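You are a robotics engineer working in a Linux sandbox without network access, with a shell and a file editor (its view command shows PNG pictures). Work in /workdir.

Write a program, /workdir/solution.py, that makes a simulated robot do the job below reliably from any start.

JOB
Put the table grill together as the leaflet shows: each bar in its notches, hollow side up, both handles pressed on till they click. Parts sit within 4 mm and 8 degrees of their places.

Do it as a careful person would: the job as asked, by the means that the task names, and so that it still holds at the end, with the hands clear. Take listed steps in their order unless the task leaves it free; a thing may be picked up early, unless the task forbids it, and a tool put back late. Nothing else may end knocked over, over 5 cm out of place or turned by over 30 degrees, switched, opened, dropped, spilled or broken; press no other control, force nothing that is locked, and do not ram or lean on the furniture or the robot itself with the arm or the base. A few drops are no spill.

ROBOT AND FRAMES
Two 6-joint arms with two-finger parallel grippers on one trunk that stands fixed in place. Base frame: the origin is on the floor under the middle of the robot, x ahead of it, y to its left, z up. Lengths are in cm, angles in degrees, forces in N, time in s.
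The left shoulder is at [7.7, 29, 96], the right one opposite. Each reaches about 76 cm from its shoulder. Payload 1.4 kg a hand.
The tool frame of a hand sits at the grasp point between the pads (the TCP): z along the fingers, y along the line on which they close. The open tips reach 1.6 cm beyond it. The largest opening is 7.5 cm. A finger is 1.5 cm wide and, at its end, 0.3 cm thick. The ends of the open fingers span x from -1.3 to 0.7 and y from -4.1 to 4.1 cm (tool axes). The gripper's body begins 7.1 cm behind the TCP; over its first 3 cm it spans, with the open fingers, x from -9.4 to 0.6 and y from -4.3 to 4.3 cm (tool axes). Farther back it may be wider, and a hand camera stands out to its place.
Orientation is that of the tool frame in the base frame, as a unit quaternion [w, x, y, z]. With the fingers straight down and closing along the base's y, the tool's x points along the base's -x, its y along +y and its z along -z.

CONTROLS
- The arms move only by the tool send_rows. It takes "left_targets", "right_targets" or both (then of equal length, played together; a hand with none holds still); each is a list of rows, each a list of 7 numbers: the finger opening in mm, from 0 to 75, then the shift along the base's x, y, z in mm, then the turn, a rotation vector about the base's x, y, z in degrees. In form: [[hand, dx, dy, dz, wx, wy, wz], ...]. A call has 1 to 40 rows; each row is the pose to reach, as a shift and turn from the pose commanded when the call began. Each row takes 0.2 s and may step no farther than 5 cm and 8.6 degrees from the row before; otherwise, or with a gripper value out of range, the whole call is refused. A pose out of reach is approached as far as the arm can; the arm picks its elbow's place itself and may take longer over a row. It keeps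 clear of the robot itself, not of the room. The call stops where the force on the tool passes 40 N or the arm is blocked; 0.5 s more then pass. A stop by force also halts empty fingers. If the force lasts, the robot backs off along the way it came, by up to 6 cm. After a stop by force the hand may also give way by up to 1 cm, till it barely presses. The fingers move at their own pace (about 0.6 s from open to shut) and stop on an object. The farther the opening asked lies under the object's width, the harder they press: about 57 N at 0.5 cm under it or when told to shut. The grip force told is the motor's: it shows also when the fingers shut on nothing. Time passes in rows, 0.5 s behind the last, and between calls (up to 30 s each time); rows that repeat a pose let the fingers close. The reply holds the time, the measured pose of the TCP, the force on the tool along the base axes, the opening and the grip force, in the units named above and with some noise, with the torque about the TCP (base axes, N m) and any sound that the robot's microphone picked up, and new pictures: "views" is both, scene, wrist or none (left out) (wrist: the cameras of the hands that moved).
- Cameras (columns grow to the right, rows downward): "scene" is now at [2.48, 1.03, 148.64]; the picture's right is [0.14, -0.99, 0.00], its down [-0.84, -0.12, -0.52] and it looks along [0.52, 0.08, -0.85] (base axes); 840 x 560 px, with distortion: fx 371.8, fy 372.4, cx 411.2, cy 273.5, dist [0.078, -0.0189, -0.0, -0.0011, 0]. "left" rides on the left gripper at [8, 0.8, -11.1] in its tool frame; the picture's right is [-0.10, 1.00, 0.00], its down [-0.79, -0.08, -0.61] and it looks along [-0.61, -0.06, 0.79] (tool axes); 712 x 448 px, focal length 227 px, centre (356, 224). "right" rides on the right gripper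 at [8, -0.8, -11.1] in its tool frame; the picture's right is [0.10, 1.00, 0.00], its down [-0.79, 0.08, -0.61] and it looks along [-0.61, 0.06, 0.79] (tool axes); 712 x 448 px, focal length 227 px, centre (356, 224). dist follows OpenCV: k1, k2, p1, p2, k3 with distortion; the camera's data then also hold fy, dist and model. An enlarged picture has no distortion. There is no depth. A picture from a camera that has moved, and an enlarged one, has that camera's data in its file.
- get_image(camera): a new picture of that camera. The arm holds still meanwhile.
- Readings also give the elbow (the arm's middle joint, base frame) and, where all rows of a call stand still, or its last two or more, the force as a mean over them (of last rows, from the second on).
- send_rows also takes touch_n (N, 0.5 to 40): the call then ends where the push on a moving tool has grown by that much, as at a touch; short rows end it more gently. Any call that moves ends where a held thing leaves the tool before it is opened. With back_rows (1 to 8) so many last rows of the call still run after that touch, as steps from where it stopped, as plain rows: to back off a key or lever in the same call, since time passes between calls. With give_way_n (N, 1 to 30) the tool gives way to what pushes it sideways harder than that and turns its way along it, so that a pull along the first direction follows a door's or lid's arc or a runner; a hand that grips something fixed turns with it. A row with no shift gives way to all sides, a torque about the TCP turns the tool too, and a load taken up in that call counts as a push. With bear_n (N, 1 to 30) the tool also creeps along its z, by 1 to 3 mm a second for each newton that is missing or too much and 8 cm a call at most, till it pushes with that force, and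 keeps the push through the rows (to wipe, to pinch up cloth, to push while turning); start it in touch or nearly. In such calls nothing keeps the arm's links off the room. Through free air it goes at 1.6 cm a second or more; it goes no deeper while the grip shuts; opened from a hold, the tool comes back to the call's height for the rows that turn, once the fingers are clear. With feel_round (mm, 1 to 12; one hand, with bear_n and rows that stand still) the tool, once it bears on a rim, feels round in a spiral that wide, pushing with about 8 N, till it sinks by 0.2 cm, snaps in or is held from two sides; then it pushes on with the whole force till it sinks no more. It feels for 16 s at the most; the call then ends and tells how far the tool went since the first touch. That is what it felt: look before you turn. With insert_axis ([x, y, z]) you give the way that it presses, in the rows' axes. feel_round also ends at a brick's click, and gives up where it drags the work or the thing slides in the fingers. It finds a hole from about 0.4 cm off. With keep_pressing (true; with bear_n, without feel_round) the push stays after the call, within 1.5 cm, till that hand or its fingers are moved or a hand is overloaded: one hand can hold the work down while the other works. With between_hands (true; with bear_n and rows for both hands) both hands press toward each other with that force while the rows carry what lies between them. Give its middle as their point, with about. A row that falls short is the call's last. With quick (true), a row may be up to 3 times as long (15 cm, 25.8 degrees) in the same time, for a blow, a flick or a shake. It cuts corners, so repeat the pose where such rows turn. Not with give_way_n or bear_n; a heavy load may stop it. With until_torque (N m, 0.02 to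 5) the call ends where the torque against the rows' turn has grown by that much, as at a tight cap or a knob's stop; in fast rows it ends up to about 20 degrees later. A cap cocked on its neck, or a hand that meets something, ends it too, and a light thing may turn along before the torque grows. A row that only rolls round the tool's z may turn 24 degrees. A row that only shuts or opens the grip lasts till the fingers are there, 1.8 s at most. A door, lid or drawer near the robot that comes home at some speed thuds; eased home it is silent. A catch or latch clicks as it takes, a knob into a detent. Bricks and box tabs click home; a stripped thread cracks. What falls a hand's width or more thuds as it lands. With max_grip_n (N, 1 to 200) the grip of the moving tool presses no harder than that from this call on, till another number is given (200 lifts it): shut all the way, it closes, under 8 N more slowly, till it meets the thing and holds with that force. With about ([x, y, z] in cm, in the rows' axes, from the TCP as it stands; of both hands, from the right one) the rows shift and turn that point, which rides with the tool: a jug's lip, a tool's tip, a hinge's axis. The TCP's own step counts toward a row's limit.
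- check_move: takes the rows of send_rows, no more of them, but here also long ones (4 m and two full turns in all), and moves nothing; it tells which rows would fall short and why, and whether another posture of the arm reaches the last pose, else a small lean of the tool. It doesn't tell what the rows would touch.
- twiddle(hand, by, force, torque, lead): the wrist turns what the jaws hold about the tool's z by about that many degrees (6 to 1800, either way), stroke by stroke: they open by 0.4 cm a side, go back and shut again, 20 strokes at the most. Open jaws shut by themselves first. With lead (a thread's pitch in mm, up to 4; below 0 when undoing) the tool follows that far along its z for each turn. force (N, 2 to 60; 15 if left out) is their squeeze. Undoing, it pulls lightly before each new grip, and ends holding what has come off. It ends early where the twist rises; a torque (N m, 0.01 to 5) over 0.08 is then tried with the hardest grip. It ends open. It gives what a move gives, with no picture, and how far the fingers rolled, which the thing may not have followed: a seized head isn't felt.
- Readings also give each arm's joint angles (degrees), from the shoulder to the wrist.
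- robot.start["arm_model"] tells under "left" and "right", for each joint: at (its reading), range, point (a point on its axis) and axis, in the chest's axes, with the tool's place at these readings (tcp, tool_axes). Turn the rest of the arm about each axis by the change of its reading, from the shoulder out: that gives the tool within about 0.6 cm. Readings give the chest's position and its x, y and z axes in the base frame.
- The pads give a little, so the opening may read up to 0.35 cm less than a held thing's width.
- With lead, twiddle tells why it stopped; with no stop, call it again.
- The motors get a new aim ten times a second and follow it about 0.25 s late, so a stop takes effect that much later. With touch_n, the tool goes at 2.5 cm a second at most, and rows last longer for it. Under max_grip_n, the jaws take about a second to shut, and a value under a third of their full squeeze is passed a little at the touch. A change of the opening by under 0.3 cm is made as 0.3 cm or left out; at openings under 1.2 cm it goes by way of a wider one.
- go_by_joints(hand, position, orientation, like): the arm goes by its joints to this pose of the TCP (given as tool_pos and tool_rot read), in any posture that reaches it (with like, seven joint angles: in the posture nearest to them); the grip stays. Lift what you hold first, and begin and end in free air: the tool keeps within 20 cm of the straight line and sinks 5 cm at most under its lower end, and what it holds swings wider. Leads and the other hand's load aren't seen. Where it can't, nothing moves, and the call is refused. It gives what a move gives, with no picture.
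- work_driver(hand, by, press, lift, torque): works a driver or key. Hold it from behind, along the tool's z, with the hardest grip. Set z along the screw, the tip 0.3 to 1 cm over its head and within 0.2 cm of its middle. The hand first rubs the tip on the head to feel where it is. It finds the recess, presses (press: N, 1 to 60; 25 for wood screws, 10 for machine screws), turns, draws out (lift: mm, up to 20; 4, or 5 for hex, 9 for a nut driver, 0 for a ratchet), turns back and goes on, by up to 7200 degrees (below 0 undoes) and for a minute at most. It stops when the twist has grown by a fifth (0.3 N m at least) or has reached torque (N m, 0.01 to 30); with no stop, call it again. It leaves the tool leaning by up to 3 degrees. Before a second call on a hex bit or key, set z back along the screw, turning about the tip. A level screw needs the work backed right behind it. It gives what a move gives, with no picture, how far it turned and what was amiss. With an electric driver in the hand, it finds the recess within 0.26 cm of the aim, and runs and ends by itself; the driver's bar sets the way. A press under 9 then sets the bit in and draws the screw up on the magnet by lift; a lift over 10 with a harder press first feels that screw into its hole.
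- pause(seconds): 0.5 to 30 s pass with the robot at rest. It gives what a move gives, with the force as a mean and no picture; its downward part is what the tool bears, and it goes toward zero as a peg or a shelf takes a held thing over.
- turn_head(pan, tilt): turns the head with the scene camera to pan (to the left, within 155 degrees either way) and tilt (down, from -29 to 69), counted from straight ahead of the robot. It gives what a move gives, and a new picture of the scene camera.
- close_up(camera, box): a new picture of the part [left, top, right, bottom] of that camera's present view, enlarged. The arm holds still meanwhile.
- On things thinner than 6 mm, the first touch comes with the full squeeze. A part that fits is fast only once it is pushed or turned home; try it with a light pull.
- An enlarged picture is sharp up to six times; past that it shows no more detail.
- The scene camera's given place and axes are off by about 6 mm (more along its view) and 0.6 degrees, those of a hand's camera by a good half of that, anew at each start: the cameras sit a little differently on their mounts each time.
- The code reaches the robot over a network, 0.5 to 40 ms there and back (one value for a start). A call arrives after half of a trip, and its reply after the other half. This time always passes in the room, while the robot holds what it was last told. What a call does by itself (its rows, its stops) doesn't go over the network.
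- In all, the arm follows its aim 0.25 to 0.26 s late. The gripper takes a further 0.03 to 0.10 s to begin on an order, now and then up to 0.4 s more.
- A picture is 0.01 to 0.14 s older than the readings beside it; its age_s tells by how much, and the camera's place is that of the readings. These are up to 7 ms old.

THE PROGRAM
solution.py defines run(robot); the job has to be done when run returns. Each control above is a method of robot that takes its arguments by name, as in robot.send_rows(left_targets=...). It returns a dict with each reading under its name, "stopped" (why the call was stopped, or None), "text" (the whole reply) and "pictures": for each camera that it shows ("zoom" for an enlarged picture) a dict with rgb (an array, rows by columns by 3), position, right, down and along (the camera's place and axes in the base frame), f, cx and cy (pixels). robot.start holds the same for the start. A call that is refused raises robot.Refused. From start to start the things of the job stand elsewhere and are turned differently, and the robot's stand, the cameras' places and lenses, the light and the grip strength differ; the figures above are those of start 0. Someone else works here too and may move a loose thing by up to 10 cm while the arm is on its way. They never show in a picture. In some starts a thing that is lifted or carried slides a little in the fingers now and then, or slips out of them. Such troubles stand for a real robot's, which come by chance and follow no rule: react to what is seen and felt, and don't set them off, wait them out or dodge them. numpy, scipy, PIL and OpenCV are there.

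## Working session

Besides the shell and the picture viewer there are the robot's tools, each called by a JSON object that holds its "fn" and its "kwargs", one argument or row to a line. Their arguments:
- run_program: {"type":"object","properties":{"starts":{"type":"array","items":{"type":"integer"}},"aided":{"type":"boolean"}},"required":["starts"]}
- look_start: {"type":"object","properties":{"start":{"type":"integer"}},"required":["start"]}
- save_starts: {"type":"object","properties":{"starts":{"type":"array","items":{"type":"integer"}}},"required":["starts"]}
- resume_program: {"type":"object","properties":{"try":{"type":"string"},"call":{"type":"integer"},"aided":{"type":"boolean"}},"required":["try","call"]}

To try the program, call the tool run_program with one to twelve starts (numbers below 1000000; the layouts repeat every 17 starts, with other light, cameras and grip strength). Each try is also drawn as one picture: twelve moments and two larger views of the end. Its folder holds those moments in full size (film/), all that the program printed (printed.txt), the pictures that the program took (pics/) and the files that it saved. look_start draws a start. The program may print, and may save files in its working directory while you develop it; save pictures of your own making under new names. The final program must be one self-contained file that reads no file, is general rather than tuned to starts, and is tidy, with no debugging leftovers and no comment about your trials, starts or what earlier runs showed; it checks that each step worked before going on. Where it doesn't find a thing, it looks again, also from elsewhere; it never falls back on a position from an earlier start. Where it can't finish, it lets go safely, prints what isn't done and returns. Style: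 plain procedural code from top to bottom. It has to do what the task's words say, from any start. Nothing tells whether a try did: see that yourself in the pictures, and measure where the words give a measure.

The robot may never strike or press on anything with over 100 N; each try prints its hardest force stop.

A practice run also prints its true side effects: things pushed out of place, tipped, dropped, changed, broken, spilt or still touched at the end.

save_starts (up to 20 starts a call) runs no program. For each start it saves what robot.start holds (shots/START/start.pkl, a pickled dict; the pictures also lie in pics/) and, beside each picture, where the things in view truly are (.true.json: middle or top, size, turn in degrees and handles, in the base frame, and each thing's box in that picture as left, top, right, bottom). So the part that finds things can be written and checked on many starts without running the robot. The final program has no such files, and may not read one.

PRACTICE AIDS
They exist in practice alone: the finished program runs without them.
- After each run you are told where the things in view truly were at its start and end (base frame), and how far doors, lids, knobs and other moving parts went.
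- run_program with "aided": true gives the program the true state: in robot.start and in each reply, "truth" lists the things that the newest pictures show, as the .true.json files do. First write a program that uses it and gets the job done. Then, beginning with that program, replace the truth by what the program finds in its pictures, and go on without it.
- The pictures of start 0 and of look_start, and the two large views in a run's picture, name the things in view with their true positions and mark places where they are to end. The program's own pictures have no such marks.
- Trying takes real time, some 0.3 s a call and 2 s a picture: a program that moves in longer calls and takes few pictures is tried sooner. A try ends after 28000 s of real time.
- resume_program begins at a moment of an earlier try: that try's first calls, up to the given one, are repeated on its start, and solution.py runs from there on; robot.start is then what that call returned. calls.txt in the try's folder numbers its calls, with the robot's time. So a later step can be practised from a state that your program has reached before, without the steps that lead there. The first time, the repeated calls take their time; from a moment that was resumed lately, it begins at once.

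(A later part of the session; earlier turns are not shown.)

```bash
cd /workdir; cat src/p3.py src/p4.py
```

```text
# ---------------------------------------------------------------- the survey by the head camera

CELL = .25
GRID = np.stack(np.meshgrid(np.arange(22, 94, CELL), np.arange(-60, 66, CELL), indexing='ij'), 2)
ON_TABLE = (.6, .6, .06, .3, .3, 5)


def grid_at(height):
    return np.dstack([GRID, np.full(GRID.shape[:2], TABLE + height)])


def top_view(view, layer, height):
    """A layer of the picture as seen from above, true for things at this height over the table."""
    pixels = np.float32(project(view, grid_at(height)))
    return cv2.remap(layer, pixels, None, cv2.INTER_LINEAR, borderMode=cv2.BORDER_REPLICATE)


def enlarged(robot, whole, corners):
    """An enlarged picture of the head camera that covers these points."""
    pixels = project(whole, corners)
    low, high = np.maximum(pixels.min(0), 0), np.minimum(pixels.max(0), whole['size'])
    return robot.close_up(camera='scene', box=[int(v) for v in (*low, *high)])['pictures']['zoom']


def stitched(tiles):
    """Joins enlarged pictures that were taken from one place."""
    f = max(tile['f'] for tile in tiles)
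    corners = np.array([(np.array([u, v]) - (tile['cx'], tile['cy'])) * f / tile['f']
                        for tile in tiles for u, v in ((0, 0), tile['rgb'].shape[1::-1])])
    centre, size = -corners.min(0), np.ptp(corners, axis=0).astype(int)
    total, weights = 0, 1e-6
    for tile in tiles:
        scale = f / tile['f']
        shift = centre - .5 - scale * (np.array([tile['cx'], tile['cy']]) - .5)
        ramp = np.minimum(np.arange(tile['rgb'].shape[1]), np.arange(tile['rgb'].shape[1])[::-1]) + 1.
        layers = np.float32(np.dstack([tile['rgb'], np.ones(tile['rgb'].shape[:2])]) * ramp[:, None])
        layers = cv2.warpAffine(layers, np.column_stack([scale * np.eye(2), shift]), tuple(size), flags=cv2.INTER_CUBIC)
        total, weights = total + layers[..., :3], weights + np.maximum(layers[..., 3:], 0)
    return dict(tiles[0], rgb=np.clip(total / weights, 0, 255), f=f, cx=centre[0], cy=centre[1])


def colour_layers(view):
    """How much each pixel looks like steel, copper or black paint, judged against the table's wood."""
    image = view['image']
    warmth, light = image[..., 0] - image[..., 2], image[..., 1]
    warmth, light = (layer - np.median(top_view(view, layer, 0)[40:170, 110:390]) for layer in (warmth, light))
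    steel, copper = np.clip(-warmth / .15 - .3, 0, 1), np.clip(warmth / .15 - .6, 0, 1)
    black = steel * np.clip(-light / .3 - .7, 0, 1)
    odd = np.maximum(steel, copper) > .8
    wood = cv2.erode(np.uint8(top_view(view, np.float32(~odd & (light > -.3)), 0) > .5), np.ones((5, 5), np.uint8))
    labels, stats = cv2.connectedComponentsWithStats(wood)[1:3]
    large = (wood > 0) & (stats[labels, cv2.CC_STAT_AREA] > stats[1:, cv2.CC_STAT_AREA].max() / 10)
    return {'grill': black, 'pan': steel, 'grate': steel, 'gutter': steel, 'bar': steel,
            'cup': copper, 'handle': copper, 'odd': odd, 'dim': light < -.12,
            'table': silhouette(wood.shape[::-1], [np.argwhere(large)[:, ::-1]])}


def silhouette(size, outlines):
    mask = np.zeros(size[::-1], np.uint8)
    for pixels in outlines:
        cv2.fillConvexPoly(mask, cv2.convexHull(np.int32(pixels * 8)), 1, shift=3)
    return mask


def covered(view, kind, place):
    return silhouette(view['size'], [project(view, apply(place, solid)) for solid in SHAPES[kind]['solids']])


def contrast_mask(mask, width):
    """Weights that take the mean inside the mask less the mean of a band around it."""
    band = cv2.dilate(mask, np.ones((2 * width + 1,) * 2, np.uint8)) - mask
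    return np.float32(mask / max(mask.sum(), 1) - band / max(band.sum(), 1))


def guesses(view, kind, layers):
    """Poses on the table where the colours suit this kind of part, best first."""
    height, eye = (6 if kind == 'grill' else 1.3), view['pose'][:3, 3]
    top = top_view(view, layers[kind], height)
    half = int((SHAPES[kind]['radius'] + 3) / CELL)
    yaws = {'grill': range(-40, 41, 5), 'cup': [0], 'handle': range(0, 180, 20)}.get(kind, range(0, 180, 4))
    scores = []
    for yaw in yaws:
        rays = [apply(resting(kind, 55, 0, yaw), solid) - eye for solid in SHAPES[kind]['solids']]
        shadows = [eye + ray * (TABLE + height - eye[2]) / ray[:, 2:] - (55, 0, 0) for ray in rays]
        mask = silhouette((2 * half + 1,) * 2, [shadow[:, 1::-1] / CELL + half for shadow in shadows])
        scores.append(cv2.filter2D(top, -1, contrast_mask(mask, 4)))
    best, which = np.max(scores, 0) * layers['table'] * (GRID[..., 0] < 88), np.argmax(scores, 0)
    found = []
    while best.max() > .25 and len(found) < COUNTS[kind] + (4 if kind in ('bar', 'gutter') else 2):
        cell = np.unravel_index(best.argmax(), best.shape)
        found.append(resting(kind, *GRID[cell], yaws[which[cell]]))
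        outline = (apply(found[-1], np.vstack(SHAPES[kind]['solids']))[:, :2] - GRID[0, 0]) / CELL
        best[cv2.dilate(silhouette(best.shape[::-1], [outline[:, ::-1]]), np.ones((7, 7), np.uint8)) > 0] = 0
    return found


def obstacle_points(view, layers, things):
    """Points on whatever else stands on the table: columns that are unlike bare wood from foot to top."""
    known = sum(covered(view, thing['kind'], thing['pose']) for thing in things)
    unknown = cv2.dilate(known, np.ones((7, 7), np.uint8)) == 0
    tops = cv2.morphologyEx(np.float32(layers['odd'] & unknown), cv2.MORPH_OPEN, np.ones((7, 7), np.uint8))
    sides = np.float32((layers['odd'] | layers['dim']) & unknown)
    standing, heights = layers['table'] > 0, np.zeros(GRID.shape[:2])
    for height in np.arange(0, 8.1, .5):
        standing &= top_view(view, sides, height) > .5
        heights[standing & (top_view(view, tops, height) > .5)] = height
    heights, cells = cv2.dilate(heights, np.ones((3, 3), np.uint8))[::3, ::3], GRID[::3, ::3]
    return np.vstack([np.column_stack([cells[heights > drop], TABLE + heights[heights > drop] - drop])
                      for drop in np.arange(0, 8, 1.5)])


def new_thing(kind, place):
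    return {'kind': kind, 'pose': place, 'slot': None}


def bodies_of(things):
    return [(SHAPES[thing['kind']], thing['pose']) for thing in things]


def assembly(world):
    """The grill and the parts that sit in it."""
    return [thing for thing in world['things'] if thing['kind'] == 'grill' or thing['slot'] is not None]


def head_view(robot, world, pan):
    """One large picture of the table, with the camera's pose trued up on the grill, and the grill's pose."""
    world['head'] = make_view(robot.turn_head(pan=pan, tilt=55)['pictures']['scene'])
    view = make_view(stitched([enlarged(robot, world['head'], box((24, 95), ys, (TABLE,)))
                               for ys in ((0, 66), (-60, 8))]))
    known, bodies = world['things'][0]['pose'], bodies_of(assembly(world))
    fits = [fit(view, [(shape, guess @ inv(known) @ place) for shape, place in bodies], guess, (1, 1, 1.2, .8, .8, 3))
            for guess in [known, *guesses(view, 'grill', colour_layers(view))]]
    seen, score = max(fits, key=lambda item: item[1])
    if score < .5:
        raise Trouble('the grill is not to be seen')
    grill = resting('grill', *seen[:2, 3], yaw_of(seen))
    view['pose'] = grill @ inv(seen) @ view['pose']
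    return view, grill


def overlap(kind, place, other):
    """Whether a part at this place would share its room with another thing."""
    points = apply(inv(other['pose']) @ place, SHAPES[kind]['points'])
    corners = np.vstack(SHAPES[other['kind']]['solids'])
    return ((points > corners.min(0) - .2) & (points < corners.max(0) + .2)).all(1).mean() > .3


def find_on_table(view, layers, things):
    """Adds the parts that are still missing from things, as far as they lie on the table."""
    screens = bodies_of(things)
    candidates = []
    for kind in missing(things):
        for guess in guesses(view, kind, layers):
            turns = (0, 180) if kind == 'handle' else (0,)
            place, score = max((fit_part(view, kind, moved(guess, (0, 0, 0, 0, 0, turn)), ON_TABLE, screens)
                                for turn in turns), key=lambda item: item[1])
            colour = (contrast_mask(covered(view, kind, place), 6) * layers[kind]).sum()
            if score > .52 and score + colour > 1.13:
                candidates.append((score + colour, kind, place))
    for _, kind, place in sorted(candidates, key=lambda item: -item[0]):
        if kind in missing(things) and not any(overlap(kind, place, other) for other in things[1:]):
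            things.append(new_thing(kind, place))


def missing(things):
    return [kind for kind, count in COUNTS.items() if sum(thing['kind'] == kind for thing in things) < count]


# ---------------------------------------------------------------- the arms

UPPER, FORE, WRIST, HAND, OFFSET, BEND = 26.4, 25.22, 7.38, 16.65, 4.4, 13.76
LOW = np.array([-148, -88, 2, -88, 2, -118.])
HIGH = np.array([173, 118, 175, 88, 178, 118.])
PARKED = np.array([-65, 10, 85, 70, 90, 0.])
STIFFNESS = np.array([80, 80, 80, 10, 10, 10.])  # in N m per radian
PLAY = np.array([.18, .1, .04, .05, .05, .05])  # how far a link can be to either side of its motor
FRICTION = np.array([.6, .4, .85, .85, .72, .7])  # how far a moving link trails its command
LOAD_FRICTION = np.array([0, 3.5, .5, .4, .65, 0])  # how that grows with the joint's give under load
SCATTER = np.array([.08, .15, .25, .2, .12, .12])  # how much it differs from move to move
TOLERANCE = np.array([.05, .05, .2, .9, .9, .45])
MISREADING = np.array([.7, 1.2, 1.2, 2, 2, 2.5, .8, .8, .6])  # likely error of each joint and of the arm's place


def tool(place, yaw, tilt, lean=0):
    """Fingers down and closing across the yaw, then tilted forward about their closing line."""
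    return flat(*place, yaw) @ pose(turn=(lean, 0, 0)) @ pose(turn=(0, 180 - tilt, 0))


def forward(side, joints):
    pitch = joints[1] + joints[2] + joints[3]
    links = np.radians([joints[1], joints[1] + joints[2] - BEND, pitch])
    lengths = (UPPER, FORE, WRIST)
    return (flat(6, 30 * side, 96, -side * joints[0])
            @ pose((2 + np.sin(links) @ lengths, 0, np.cos(links) @ lengths), (0, pitch, 0))
            @ pose(turn=(side * (90 - joints[4]), 0, 0)) @ pose(turn=(0, 0, -side * joints[5]))
            @ pose((OFFSET, 0, HAND)))


def inverse(side, poses):
    """Joint angles for an array of tool poses, and the reach that is to spare."""
    x, y, z, place = np.moveaxis(poses[..., :3, :], -1, 0)
    wrist = place - HAND * z - OFFSET * x - (6, 30 * side, 96)
    bearing = np.arctan2(wrist[..., 1], wrist[..., 0])
    ahead = np.stack([np.cos(bearing), np.sin(bearing), 0 * bearing], -1)
    pitch = np.arctan2((z * ahead).sum(-1), z[..., 2]) % (2 * np.pi)
    out = (wrist * ahead).sum(-1) - 2 - WRIST * np.sin(pitch)
    up = wrist[..., 2] - WRIST * np.cos(pitch)
    elbow = np.arccos(np.clip((out ** 2 + up ** 2 - UPPER ** 2 - FORE ** 2) / (2 * UPPER * FORE), -1, .985))
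    shoulder = np.arctan2(out, up) - np.arctan2(FORE * np.sin(elbow), UPPER + FORE * np.cos(elbow))
    axis = np.cos(pitch)[..., None] * ahead - np.sin(pitch)[..., None] * (0, 0, 1)
    joints = [-side * bearing, shoulder, elbow, pitch - shoulder - elbow,
              side * np.arcsin(np.clip(np.cross(ahead, z)[..., 2], -1, 1)),
              side * np.arctan2((axis * y).sum(-1), (axis * x).sum(-1))]
    return np.degrees(np.stack(joints, -1)) + (0, 0, BEND, -BEND, 90, 0), UPPER + FORE - np.hypot(out, up)


def true_pose(arm, joints=None):
    """Where the tool really is at these motor angles, as far as the hand camera has shown."""
    joints = arm['joints'] if joints is None else joints
    return moved(forward(arm['side'], joints + arm['error'][:6]), arm['error'][6:])


def joints_for(arm, poses):
    poses = np.array(poses)
    poses[..., :3, 3] -= arm['error'][6:]
    joints, spare = inverse(arm['side'], poses)
    return joints - arm['error'][:6], spare


def jacobian(arm, joints, hold=np.eye(4)):
    """How the tool, or a frame that it holds, moves for a degree of each joint."""
    here = true_pose(arm, joints) @ hold
    return np.column_stack([step_between(here, true_pose(arm, joints + .01 * unit) @ hold) / .01 for unit in np.eye(6)])


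def give(arm, joints, force):
    """How far each joint yields to a force at the held part, or at the tool."""
    return np.degrees(np.degrees(force @ jacobian(arm, joints, arm['hold'])[:3] / 100) / STIFFNESS)


def new_arm(name, side):
    return {'name': name, 'side': side, 'joints': PARKED, 'error': np.zeros(9), 'doubt': np.diag(MISREADING ** 2),
            'extra': np.zeros((3, 6)), 'opening': 7.5, 'load': None, 'hold': np.eye(4), 'parked': False,
            'clicked': False}


def take_readings(arm, reply):
    name = arm['name']
    motors = np.delete(reply[name + '_joint angles'], 2)
    miss = reply[name + '_tool_pos'] - forward(arm['side'], motors)[:3, 3]
    arm['motors'] = motors + np.linalg.pinv(jacobian(arm, motors)[:3], .05) @ miss
    arm['joints'] = np.clip(arm['joints'], arm['motors'] - PLAY, arm['motors'] + PLAY)
    arm['gap'] = reply[name + '_opening']


def rows_between(side, start, end):
    """Joint commands that lead from start to end in steps which a row can take."""
    step = step_between(forward(side, start), forward(side, end))
    if norm(step[:3]) < 4.8 and norm(step[3:]) < 6.3:
        return [end]
    return rows_between(side, start, (start + end) / 2) + rows_between(side, (start + end) / 2, end)


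def send(robot, arm, commands):
    """Sends joint commands as rows, and notices stops, clicks and a lost load."""
    name, side = arm['name'], arm['side']
    rows = [row for pair in zip([arm['command'], *commands], commands) for row in rows_between(side, *pair)]
    arm['parked'] = False
    while rows:
        batch, rows, origin = rows[:20], rows[20:], forward(side, arm['command'])
        steps = [step_between(origin, forward(side, row)) * (10, 10, 10, 1, 1, 1) for row in batch]
        reply = robot.send_rows(views='none', **{name + '_targets': [[10. * arm['opening'], *step.tolist()] for step in steps]})
        take_readings(arm, reply)
        arm['command'] = arm['motors'] if reply['stopped'] else batch[-1]
        arm['clicked'] |= 'snap' in reply['text'] or 'click' in reply['text']
        if arm['load'] and ('left the tool' in reply['text'] or arm['gap'] < arm['grasp']['width'] - .7):
            raise Trouble('the %s slipped out of the fingers' % let_go(arm)['kind'])
        if reply['stopped']:
            raise Trouble('the %s arm %s' % (name, reply['stopped']))


def let_go(arm):
    """Notes that the hand no longer holds its part, and gives that part."""
    thing = arm['load']
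    thing['pose'] = carried(arm)
    arm.update(load=None, hold=np.eye(4))
    return thing


def weight_of(arm):
    return WEIGHTS[arm['load']['kind']] if arm['load'] else 0


def command_for(arm, joints, heading=np.zeros(6, int)):
    """The command that bears the load at these angles, and overcomes the friction along the heading."""
    soft = give(arm, joints, (0, 0, -1))
    lead = heading * (FRICTION + LOAD_FRICTION * abs(soft)) + arm['extra'][heading, range(6)]
    return joints - (weight_of(arm) + .3) * soft + lead


def drive(robot, arm, path, free=True):
    """Follows joint angles and then rests; a move through free air teaches how far to lead each joint."""
    path = np.clip([arm['joints'], *path], LOW, HIGH)
    commands, heading = [], np.zeros(6, int)
    for index, joints in enumerate(path):
        change = path[min(index + 2, len(path) - 1)] - joints
        heading = np.where(abs(change) > .01, np.sign(change), heading).astype(int)
        commands.append(command_for(arm, joints, heading))
    send(robot, arm, commands + [commands[-1]] + [command_for(arm, path[-1])] * free)
    arm['joints'] = np.clip(path[max(len(path) - 4, 0)], arm['motors'] - PLAY, arm['motors'] + PLAY)
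    if free:
        short = np.clip(path[-1] - arm['joints'], -.8, .8) * abs(heading)
        arm['extra'][heading, range(6)] = np.clip(arm['extra'][heading, range(6)] + .5 * short, -1.2, 1.2)


def push_down(robot, arm, force):
    """Leads the joints just so far that the hand pushes straight down with this force, then eases off."""
    idle, newton = command_for(arm, arm['joints']), give(arm, arm['joints'], (0, 0, -1))
    forces = np.linspace(0, weight_of(arm) + force, int(force / 3) + 4)[1:]
    forces = [*forces, forces[-1], forces[-1], *np.maximum(forces[::-1], weight_of(arm)), weight_of(arm)]
    send(robot, arm, [idle + push * newton for push in forces])


def eased(count):
    return (1 - np.cos(np.pi * np.arange(1, count + 1) / count)) / 2


def travel(robot, arm, *waypoints):
    """Straight lines through the waypoints."""
    ends = []
    for place in (true_pose(arm), *waypoints):
        yaw, lean, pitch = Rotation.from_matrix(place[:3, :3]).as_euler('ZXY', degrees=True)
        bearing = np.degrees(np.arctan2(place[1, 3] - 30 * arm['side'], place[0, 3] - 6))
        ends.append(np.r_[place[:3, 3], bearing + (yaw - bearing + 180) % 360 - 180, 180 - pitch % 360, lean])
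    poses = []
    for start, end in zip(ends, ends[1:]):
        count = int(max(norm((end - start)[:3]) / 2.8, norm((end - start)[3:]) / 4)) + 2
        poses += [tool(row[:3], *row[3:]) for row in start + eased(count)[:, None] * (end - start)]
    drive(robot, arm, joints_for(arm, poses)[0])


def carried(arm, joints=None):
    """The pose of the held part, or of the tool if it is empty."""
    return true_pose(arm, joints) @ arm['hold']


def tolerance(arm):
    return TOLERANCE * (1, 1, 1, 1, 1, 20 if arm['load'] and arm['load']['kind'] in ROUND else 1)


def misfit(arm, goal, joints=None):
    return norm(step_between(carried(arm, joints), goal) / tolerance(arm))


def fine_step(arm, goal):
    """Joint angles for a nearby goal. On the last bit, only joints that gain more than they scatter take part."""
    slopes = jacobian(arm, arm['joints'], arm['hold']) / tolerance(arm)[:, None]
    miss = step_between(carried(arm), goal) / tolerance(arm)
    sizes, choices = norm(slopes, axis=0), []
    scatter = SCATTER * sizes * (1 if norm(goal[:3, 3] - carried(arm)[:3, 3]) < .8 else .4)
    for used in map(np.array, list(itertools.product((0, 1), repeat=6))[1:]):
        gain = np.linalg.solve((slopes * used).T @ (slopes * used) + np.diag((.025 * sizes) ** 2), (slopes * used).T)
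        choices.append((miss @ (miss - slopes @ gain @ miss) + used @ scatter ** 2, gain))
    gain = min(choices, key=lambda item: item[0])[1]
    joints = arm['joints'] + gain @ miss
    return joints + gain @ (step_between(carried(arm, joints), goal) / tolerance(arm))


def glide(robot, arm, joints, free=True):
    """One short and slow move."""
    count = int(norm(carried(arm, joints)[:3, 3] - carried(arm)[:3, 3]) / .8) + 1
    drive(robot, arm, arm['joints'] + eased(count)[:, None] * (joints - arm['joints']), free)


def settle(robot, arm, goal, limit=3.0, rounds=4):
    """Corrects the held part, or the empty tool, towards the goal; tells whether there is no more to gain."""
    for _ in range(rounds):
        joints = fine_step(arm, goal)
        if misfit(arm, goal) ** 2 - misfit(arm, goal, joints) ** 2 < limit ** 2:
            return True
        glide(robot, arm, joints)
    return False


def on_arc(arm, gate, height):
    """The pose about this high over the gate from which the shoulder alone lowers the load through it."""
    slope = jacobian(arm, arm['joints'], arm['hold'])[:, 1]
    return moved(gate, slope / slope[2] * np.clip(carried(arm)[2, 3] - gate[2, 3], height - .1, height + .3))


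def sink(robot, arm, level):
    """Lowers the load to this level with the shoulder alone, whose scatter is then along the way."""
    slope = jacobian(arm, arm['joints'], arm['hold'])[2, 1]
    glide(robot, arm, arm['joints'] + np.eye(6)[1] * (level - carried(arm)[2, 3]) / slope, free=False)


def set_fingers(robot, arm, opening):
    arm['opening'] = opening
    send(robot, arm, [command_for(arm, arm['joints'])] * 3)


def go_to_park(robot, arm):
    """Moves by joints to the parking place, which also fixes the commanded pose anew."""
    place = forward(arm['side'], PARKED)
    x, y, z, w = Rotation.from_matrix(place[:3, :3]).as_quat().tolist()
    take_readings(arm, robot.go_by_joints(hand=arm['name'], position=place[:3, 3].tolist(), orientation=[w, x, y, z]))
    arm.update(command=PARKED, parked=True)


@functools.lru_cache
def hand_shape(opening, with_camera=True):
    """Fingers, body and camera in the tool frame, with a margin round all but the fingers."""
    camera = [apply(pose((8.05, 0, -11.06), (0, -37.7, 0)), box((-1.6, 1.6), (-2.5, 2.5), (-3.4, -.2))),
              box((0, 8), (-2, 2), (-15.5, -12.5))]
    return make_shape(finger_shapes(opening) + [box((-9.7, .9), (-4.6, 4.6), (-20, -6.8))] + camera * with_camera, 2)


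def hand_view(robot, arm):
    """A picture of the hand camera, and the parts of the hand that screen it."""
    view, place = make_view(robot.get_image(camera=arm['name'])['pictures'][arm['name']]), true_pose(arm)
    view['pose'] = place @ arm['mount']
    return view, [(hand_shape(round(arm['gap'], 1), False), place)]


def locate(arm, view, screens, things):
    """Matches the known things to a hand picture, and so learns how the arm misreads its pose."""
    if len(visible_edges(view, bodies_of(things), screens)) < 100:
        return screens
    slopes = np.hstack([jacobian(arm, arm['joints']), np.eye(6)[:, :3]])
    doubt = arm['doubt'] + np.diag((.25 * MISREADING) ** 2)
    spread = np.sqrt(np.diag(slopes @ doubt @ slopes.T))
    camera = view['pose']
    frame, score = fit(view, bodies_of(things), camera, spread, screens)
    if score < .45:
        raise Trouble('the %s hand camera does not show what it should' % arm['name'])
    view['pose'] = camera @ inv(frame) @ camera
    gain = doubt @ slopes.T @ inv(slopes @ doubt @ slopes.T + 1e-6 * np.eye(6))
    for _ in range(3):
        arm['error'] = arm['error'] + gain @ step_between(true_pose(arm), view['pose'] @ inv(arm['mount']))
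    arm['doubt'] = doubt - gain @ slopes @ doubt
    return [(shape, view['pose'] @ inv(camera) @ place) for shape, place in screens]


def calibrate(robot, world, arm):
    """Finds the hand camera's place from the outline of the fingers, and the arm's from the table."""
    arm['opening'] = 7.5
    grill = world['things'][0]['pose']
    travel(robot, arm, tool((44, grill[1, 3] / 2 + 12 * arm['side'], TABLE + 22), -10 * arm['side'], 15))
    reply = robot.get_image(camera=arm['name'])
    view, place = make_view(reply['pictures'][arm['name']]), forward(arm['side'], arm['joints'])
    fingers = make_shape(finger_shapes(arm['gap']), .15)
    body = make_shape([box((-9.4, 1), (-8, 8), (-10, -4.5))], 5)
    frame, score = fit(view, [(fingers, place)], view['pose'], (.3, .3, .3, .2, .2, .2), [(body, place)],
                       outline_only=True)
    arm['mount'] = inv(place) @ view['pose'] @ (inv(frame) @ view['pose'] if score > .5 else np.eye(4))
    view['pose'] = true_pose(arm) @ arm['mount']
    locate(arm, view, [(hand_shape(7.5, False), true_pose(arm))], world['things'])
```

```bash
cd /workdir; cat src/p5.py
```

```text
# ---------------------------------------------------------------- choosing hands, grasps and stopovers

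# Where the parts belong, in the grill's frame and in the leaflet's order.
SLOTS = ([('pan', flat(0, 0, 4.0)), ('grate', flat(0, 0, 6.25)), ('cup', flat(-10.3, 0, 3.0)),
          ('gutter', flat(-9.36, 0, 7.12))] + [('bar', flat(0, y, 9.08)) for y in NOTCHES]
         + [('handle', flat(0, y, 9.7)) for y in (-14.33, 14.33)])

# The way in, from the slot: where a part waits first, and then for each narrow passage
# the height at which it is lined up and the height at which it has to be right.
WAITS = {'pan': (-.3, 0, 8.2), 'grate': (0, 0, 6.2), 'cup': (-1.6, 0, 2.4), 'gutter': (-1.6, 0, 2.4),
         'bar': (0, 0, 3.4), 'handle': (0, 0, 3.8)}
GATES = {'pan': [(2.8, 1.9), (1.2, .4)], 'grate': [(4.9, 4.0), (1.3, .4)], 'cup': [(1.2, .45)],
         'gutter': [(1.35, .55)], 'bar': [(1.9, 1.0)], 'handle': [(2.5, 1.8)]}
FINGERTIP = pose((.62, 0, 1.42))


def grasp(kind, place, yaw, tilt, opening, width, cost=0.0):
    """A grasp, given for the part as it rests on the table, and kept in the part's frame."""
    return {'pose': inv(resting(kind, 0, 0, 0)) @ tool(np.add(place, (0, 0, TABLE)), yaw, tilt),
            'opening': opening, 'width': width, 'release': 2.6 if kind == 'bar' else opening,
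            'cost': cost + .004 * max(tilt - 36, 0) ** 2}


GRASPS = {
    'pan': [grasp('pan', (-.4, 0, 2.1), 0, tilt, 7, 5) for tilt in range(30, 50, 2)],
    'grate': ([grasp('grate', (-.4, 0, 2.2), 0, tilt, 7, 4.76) for tilt in range(30, 52, 3)]
              + [grasp('grate', (0, -1, 2.2), 90, tilt, 3, .82) for tilt in range(30, 52, 3)]),
    'cup': [grasp('cup', (-.3, 0, 2.7), 0, tilt, 5.6, 3.94) for tilt in range(10, 50, 6)],
    'gutter': [grasp('gutter', (-1.14, -2.6 * k, 2.0), 90 * k, tilt, 1.5, .15, .001 * (tilt - 15) ** 2)
               for k in (1, -1) for tilt in range(-25, 40, 10)],
    'bar': [grasp('bar', (-x, 0, 2.45), 0, tilt, 3.1, 2, .03 * x * x)
            for x in (2, 3.5, 5) for tilt in (10, 20, 30, 38, 44, 50)],
    'handle': [grasp('handle', (-.3, 0, 2.05), yaw, tilt, 4.4, 2.8) for yaw in (0, 180) for tilt in range(-30, 31, 5)],
}


def twins(kind, place):
    """The turns about its own axis that leave a part at this place looking the same."""
    step = 180 if kind not in ROUND else 10 if abs(place[2, 2]) > .7 else 360
    return np.array([flat(0, 0, 0, yaw) for yaw in range(0, 360, step)])


def solid_points(world, without=()):
    return np.vstack([world['obstacles']] + [apply(thing['pose'], SHAPES[thing['kind']]['points'])
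                                             for thing in world['things'] if not any(thing is t for t in without)])


def gap_to(shape, place, points):
    """The distance from the shape at this place to the nearest of the points, up to 2 cm."""
    local, corners = apply(inv(place), points), np.vstack(shape['solids'])
    near = ((local > corners.min(0) - 2) & (local < corners.max(0) + 2)).all(1)
    return depth(shape, local[near]).min(initial=2)


def barrier(margin, least, scale):
    return np.where(margin > least, (scale / np.maximum(margin, least)) ** 2, np.inf)


def reach_cost(arm, poses, rise):
    """Grows as tool poses, or the poses this much higher, come near the limits of the arm."""
    raised = poses.copy()
    raised[..., 2, 3] += rise
    joints, spare = joints_for(arm, np.array([poses, raised]))
    margin = np.minimum(joints - LOW, np.minimum(HIGH, (75, *HIGH[1:])) - joints).min((0, -1))
    return barrier(spare.min(0), .3, 1.5) + barrier(margin, 3, 7)


def room_cost(place, opening, points):
    """Grows as the hand, on its way down to this pose, comes near the table or the points."""
    hand = hand_shape(opening)
    points = points[norm(points - place[:3, 3], axis=1) < 25]
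    over_table = apply(place, np.vstack(hand['solids'][4:]))[:, 2].min() - TABLE
    gap = gap_to(hand, place, np.vstack([points - (0, 0, up) for up in (0, 2.5, 5)]))
    return barrier(min(over_table, gap), .12, .4)


def grasp_costs(arm, kind, place, rise, points=None, fingers='opening'):
    """For each grasp of a part at this place: the cost, and the best of the tool poses that give it."""
    poses = place @ twins(kind, place)[:, None] @ np.array([option['pose'] for option in GRASPS[kind]])
    costs = np.where(poses[..., 2, 2] < -.1, reach_cost(arm, poses, rise), np.inf)
    if points is not None:
        for twin, index in np.argwhere(np.isfinite(costs)):
            costs[twin, index] += room_cost(poses[twin, index], GRASPS[kind][index][fingers], points)
    best, each = costs.argmin(0), np.arange(costs.shape[1])
    return costs[best, each] + [option['cost'] / 2 for option in GRASPS[kind]], poses[best, each]


def rests_on_rim(kind, place):
    """Whether a pan or grate at this place in the grill's frame lies firmly on the rim."""
    points = SHAPES['grill']['points']
    points = apply(inv(place), points[points[:, 2] > RIM - .01])[:, :2]
    points = points[(abs(points) < SHAPES[kind]['points'][:, :2].max(0) - .9).all(1)]
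    return len(points) > 5 and ConvexHull(points, qhull_options='QJ').equations[:, 2].max() < -1.6


@functools.lru_cache
def rim_spots(kind):
    spots = [flat(x, y, RIM, yaw) for x in range(-6, 1, 2) for y in range(-10, 11, 2) for yaw in range(-80, 91, 10)]
    return [spot for spot in spots if rests_on_rim(kind, spot)]


def stopovers(world, thing):
    """Places where a part could be laid down for a while."""
    kind, grill = thing['kind'], world['things'][0]['pose']
    if kind in ('pan', 'grate'):
        return [grill @ spot for spot in rim_spots(kind)]
    yaws = {'cup': [0], 'handle': range(0, 360, 30)}.get(kind, range(0, 180, 20))
    return [resting(kind, x, y, yaw) for x in range(28, 62, 3) for y in range(-36, 45, 3) for yaw in yaws]


def is_free(world, kind, spot, points):
    """Whether a part can lie at this stopover: on the rim, or well on the table and clear of all else."""
    if spot[2, 3] > TABLE + 5:
        return True
    cells = np.int32((apply(spot, SHAPES[kind]['points'])[:, :2] - GRID[0, 0]) / CELL)
    if (cells < 0).any() or not world['table'][tuple(cells.T)].all():
        return False
    return gap_to(SHAPES[kind], spot, np.column_stack([points[:, :2], np.full(len(points), TABLE + 1)])) > 1.5


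def plan_move(world, thing, goal, keep_clear=np.zeros((0, 3))):
    """The next leg for a part: straight to the goal, or to a stopover from where the goal is easier.

    With no goal, to any stopover. Gives the cost of the whole way, the arm, the grasp, and
    the tool's poses for taking and for leaving the part; the last item tells a stopover."""
    kind, arms, points = thing['kind'], world['arms'], solid_points(world, [thing])
    rise = WAITS[kind][2]
    take, take_poses = map(np.array, zip(*[grasp_costs(arm, kind, thing['pose'], 4, points) for arm in arms]))

    def leg(cost, leave, leave_poses, stopover):
        a, g = np.unravel_index((take + leave).argmin(), take.shape)
        return {'cost': take[a, g] + leave[a, g] + cost, 'arm': arms[a], 'grasp': GRASPS[kind][g],
                'take': take_poses[a, g], 'leave': leave_poses[a, g], 'stopover': stopover}

    def onward(costs):
        return 0 if goal is None else (costs + seat).min() + 2

    best = {'cost': np.inf}
    if goal is not None:
        seat, seat_poses = map(np.array, zip(*[grasp_costs(arm, kind, goal, rise, points, 'release') for arm in arms]))
        best = leg(0, seat, seat_poses, False)
    if best['cost'] < 9 or not np.isfinite(take.min()):
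        return best
    spots = stopovers(world, thing)
    rough = [np.array([grasp_costs(arm, kind, spot, 3)[0] for arm in arms]) for spot in spots]
    bounds = [(take + costs).min() + onward(costs) for costs in rough]
    tried = 0
    for index in np.argsort(bounds):
        if bounds[index] >= best['cost'] or tried == 25:
            break
        if is_free(world, kind, spots[index], np.vstack([points, keep_clear])):
            tried += 1
            costs, poses = map(np.array, zip(*[grasp_costs(arm, kind, spots[index], 3, points) for arm in arms]))
            best = min(best, leg(onward(costs), costs, poses, True), key=lambda item: item['cost'])
    return best




def lies_loose(thing):
    return thing['kind'] != 'grill' and thing['slot'] is None


def pulls(arm, thing, points):
    """Ways to get at a part: where it lies, or for a flat one, after a pull with the fingertips towards the robot.

    Each has its cost, the tool's poses during the pull, and the bodies that need room."""
    kind, place = thing['kind'], thing['pose']
    bearing = np.degrees(np.arctan2(place[1, 3] - 30 * arm['side'], place[0, 3] - 6))
    ways = itertools.product((0, -20, 20), range(4, 17, 2)) if kind in ('pan', 'grate') else []
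    for swing, distance in [(0, 0), *ways]:
        back = -flat(0, 0, 0, bearing + swing)[:3, 0]
        shifts = np.linspace(0, distance, distance // 2 + 1)[:, None] * back
        costs, poses = grasp_costs(arm, kind, moved(place, shifts[-1]), 4, points)
        cost, path = 2 * costs.min() + .1 * distance + .02 * abs(swing), []
        room = [(hand_shape(GRASPS[kind][costs.argmin()]['opening']), poses[costs.argmin()])]
        if distance and cost < 20:
            inset = (SHAPES[kind]['points'].max(0) / (abs(back @ place[:3, :3]) + 1e-9))[:2].min() - 3
            tools = np.array([[tool(place[:3, 3] + inset * back + shift, bearing + swing, tilt) @ inv(FINGERTIP)
                               for tilt in range(26, 48)] for shift in shifts])
            efforts = reach_cost(arm, tools, 4) + np.arange(22) / 15
            path = [row[effort.argmin()] for row, effort in zip(tools, efforts)]
            room += [(hand_shape(0), step) for step in path] + [(SHAPES[kind], moved(place, shift)) for shift in shifts[1:]]
            cost += efforts[0].min() + barrier(min(gap_to(shape, step, points) for shape, step in room[1:]), .4, 1)
        yield {'cost': cost, 'arm': arm, 'path': path, 'room': room}


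def plan_access(world, thing):
    """The best way to get at a part that is hard to take, with the loose parts that must give way first."""
    others = [other for other in world['things'] if lies_loose(other) and other is not thing]
    points = solid_points(world, [thing, *others])
    ways = [way for arm in world['arms'] for way in pulls(arm, thing, points) if way['cost'] < 40]
    for way in ways:
        way['blockers'] = [other for other in others if any(
            gap_to(shape, place, apply(other['pose'], SHAPES[other['kind']]['points'])) < .7 for shape, place in way['room'])]
    return min(ways, key=lambda way: way['cost'] + 3 * len(way['blockers']), default=None)
```

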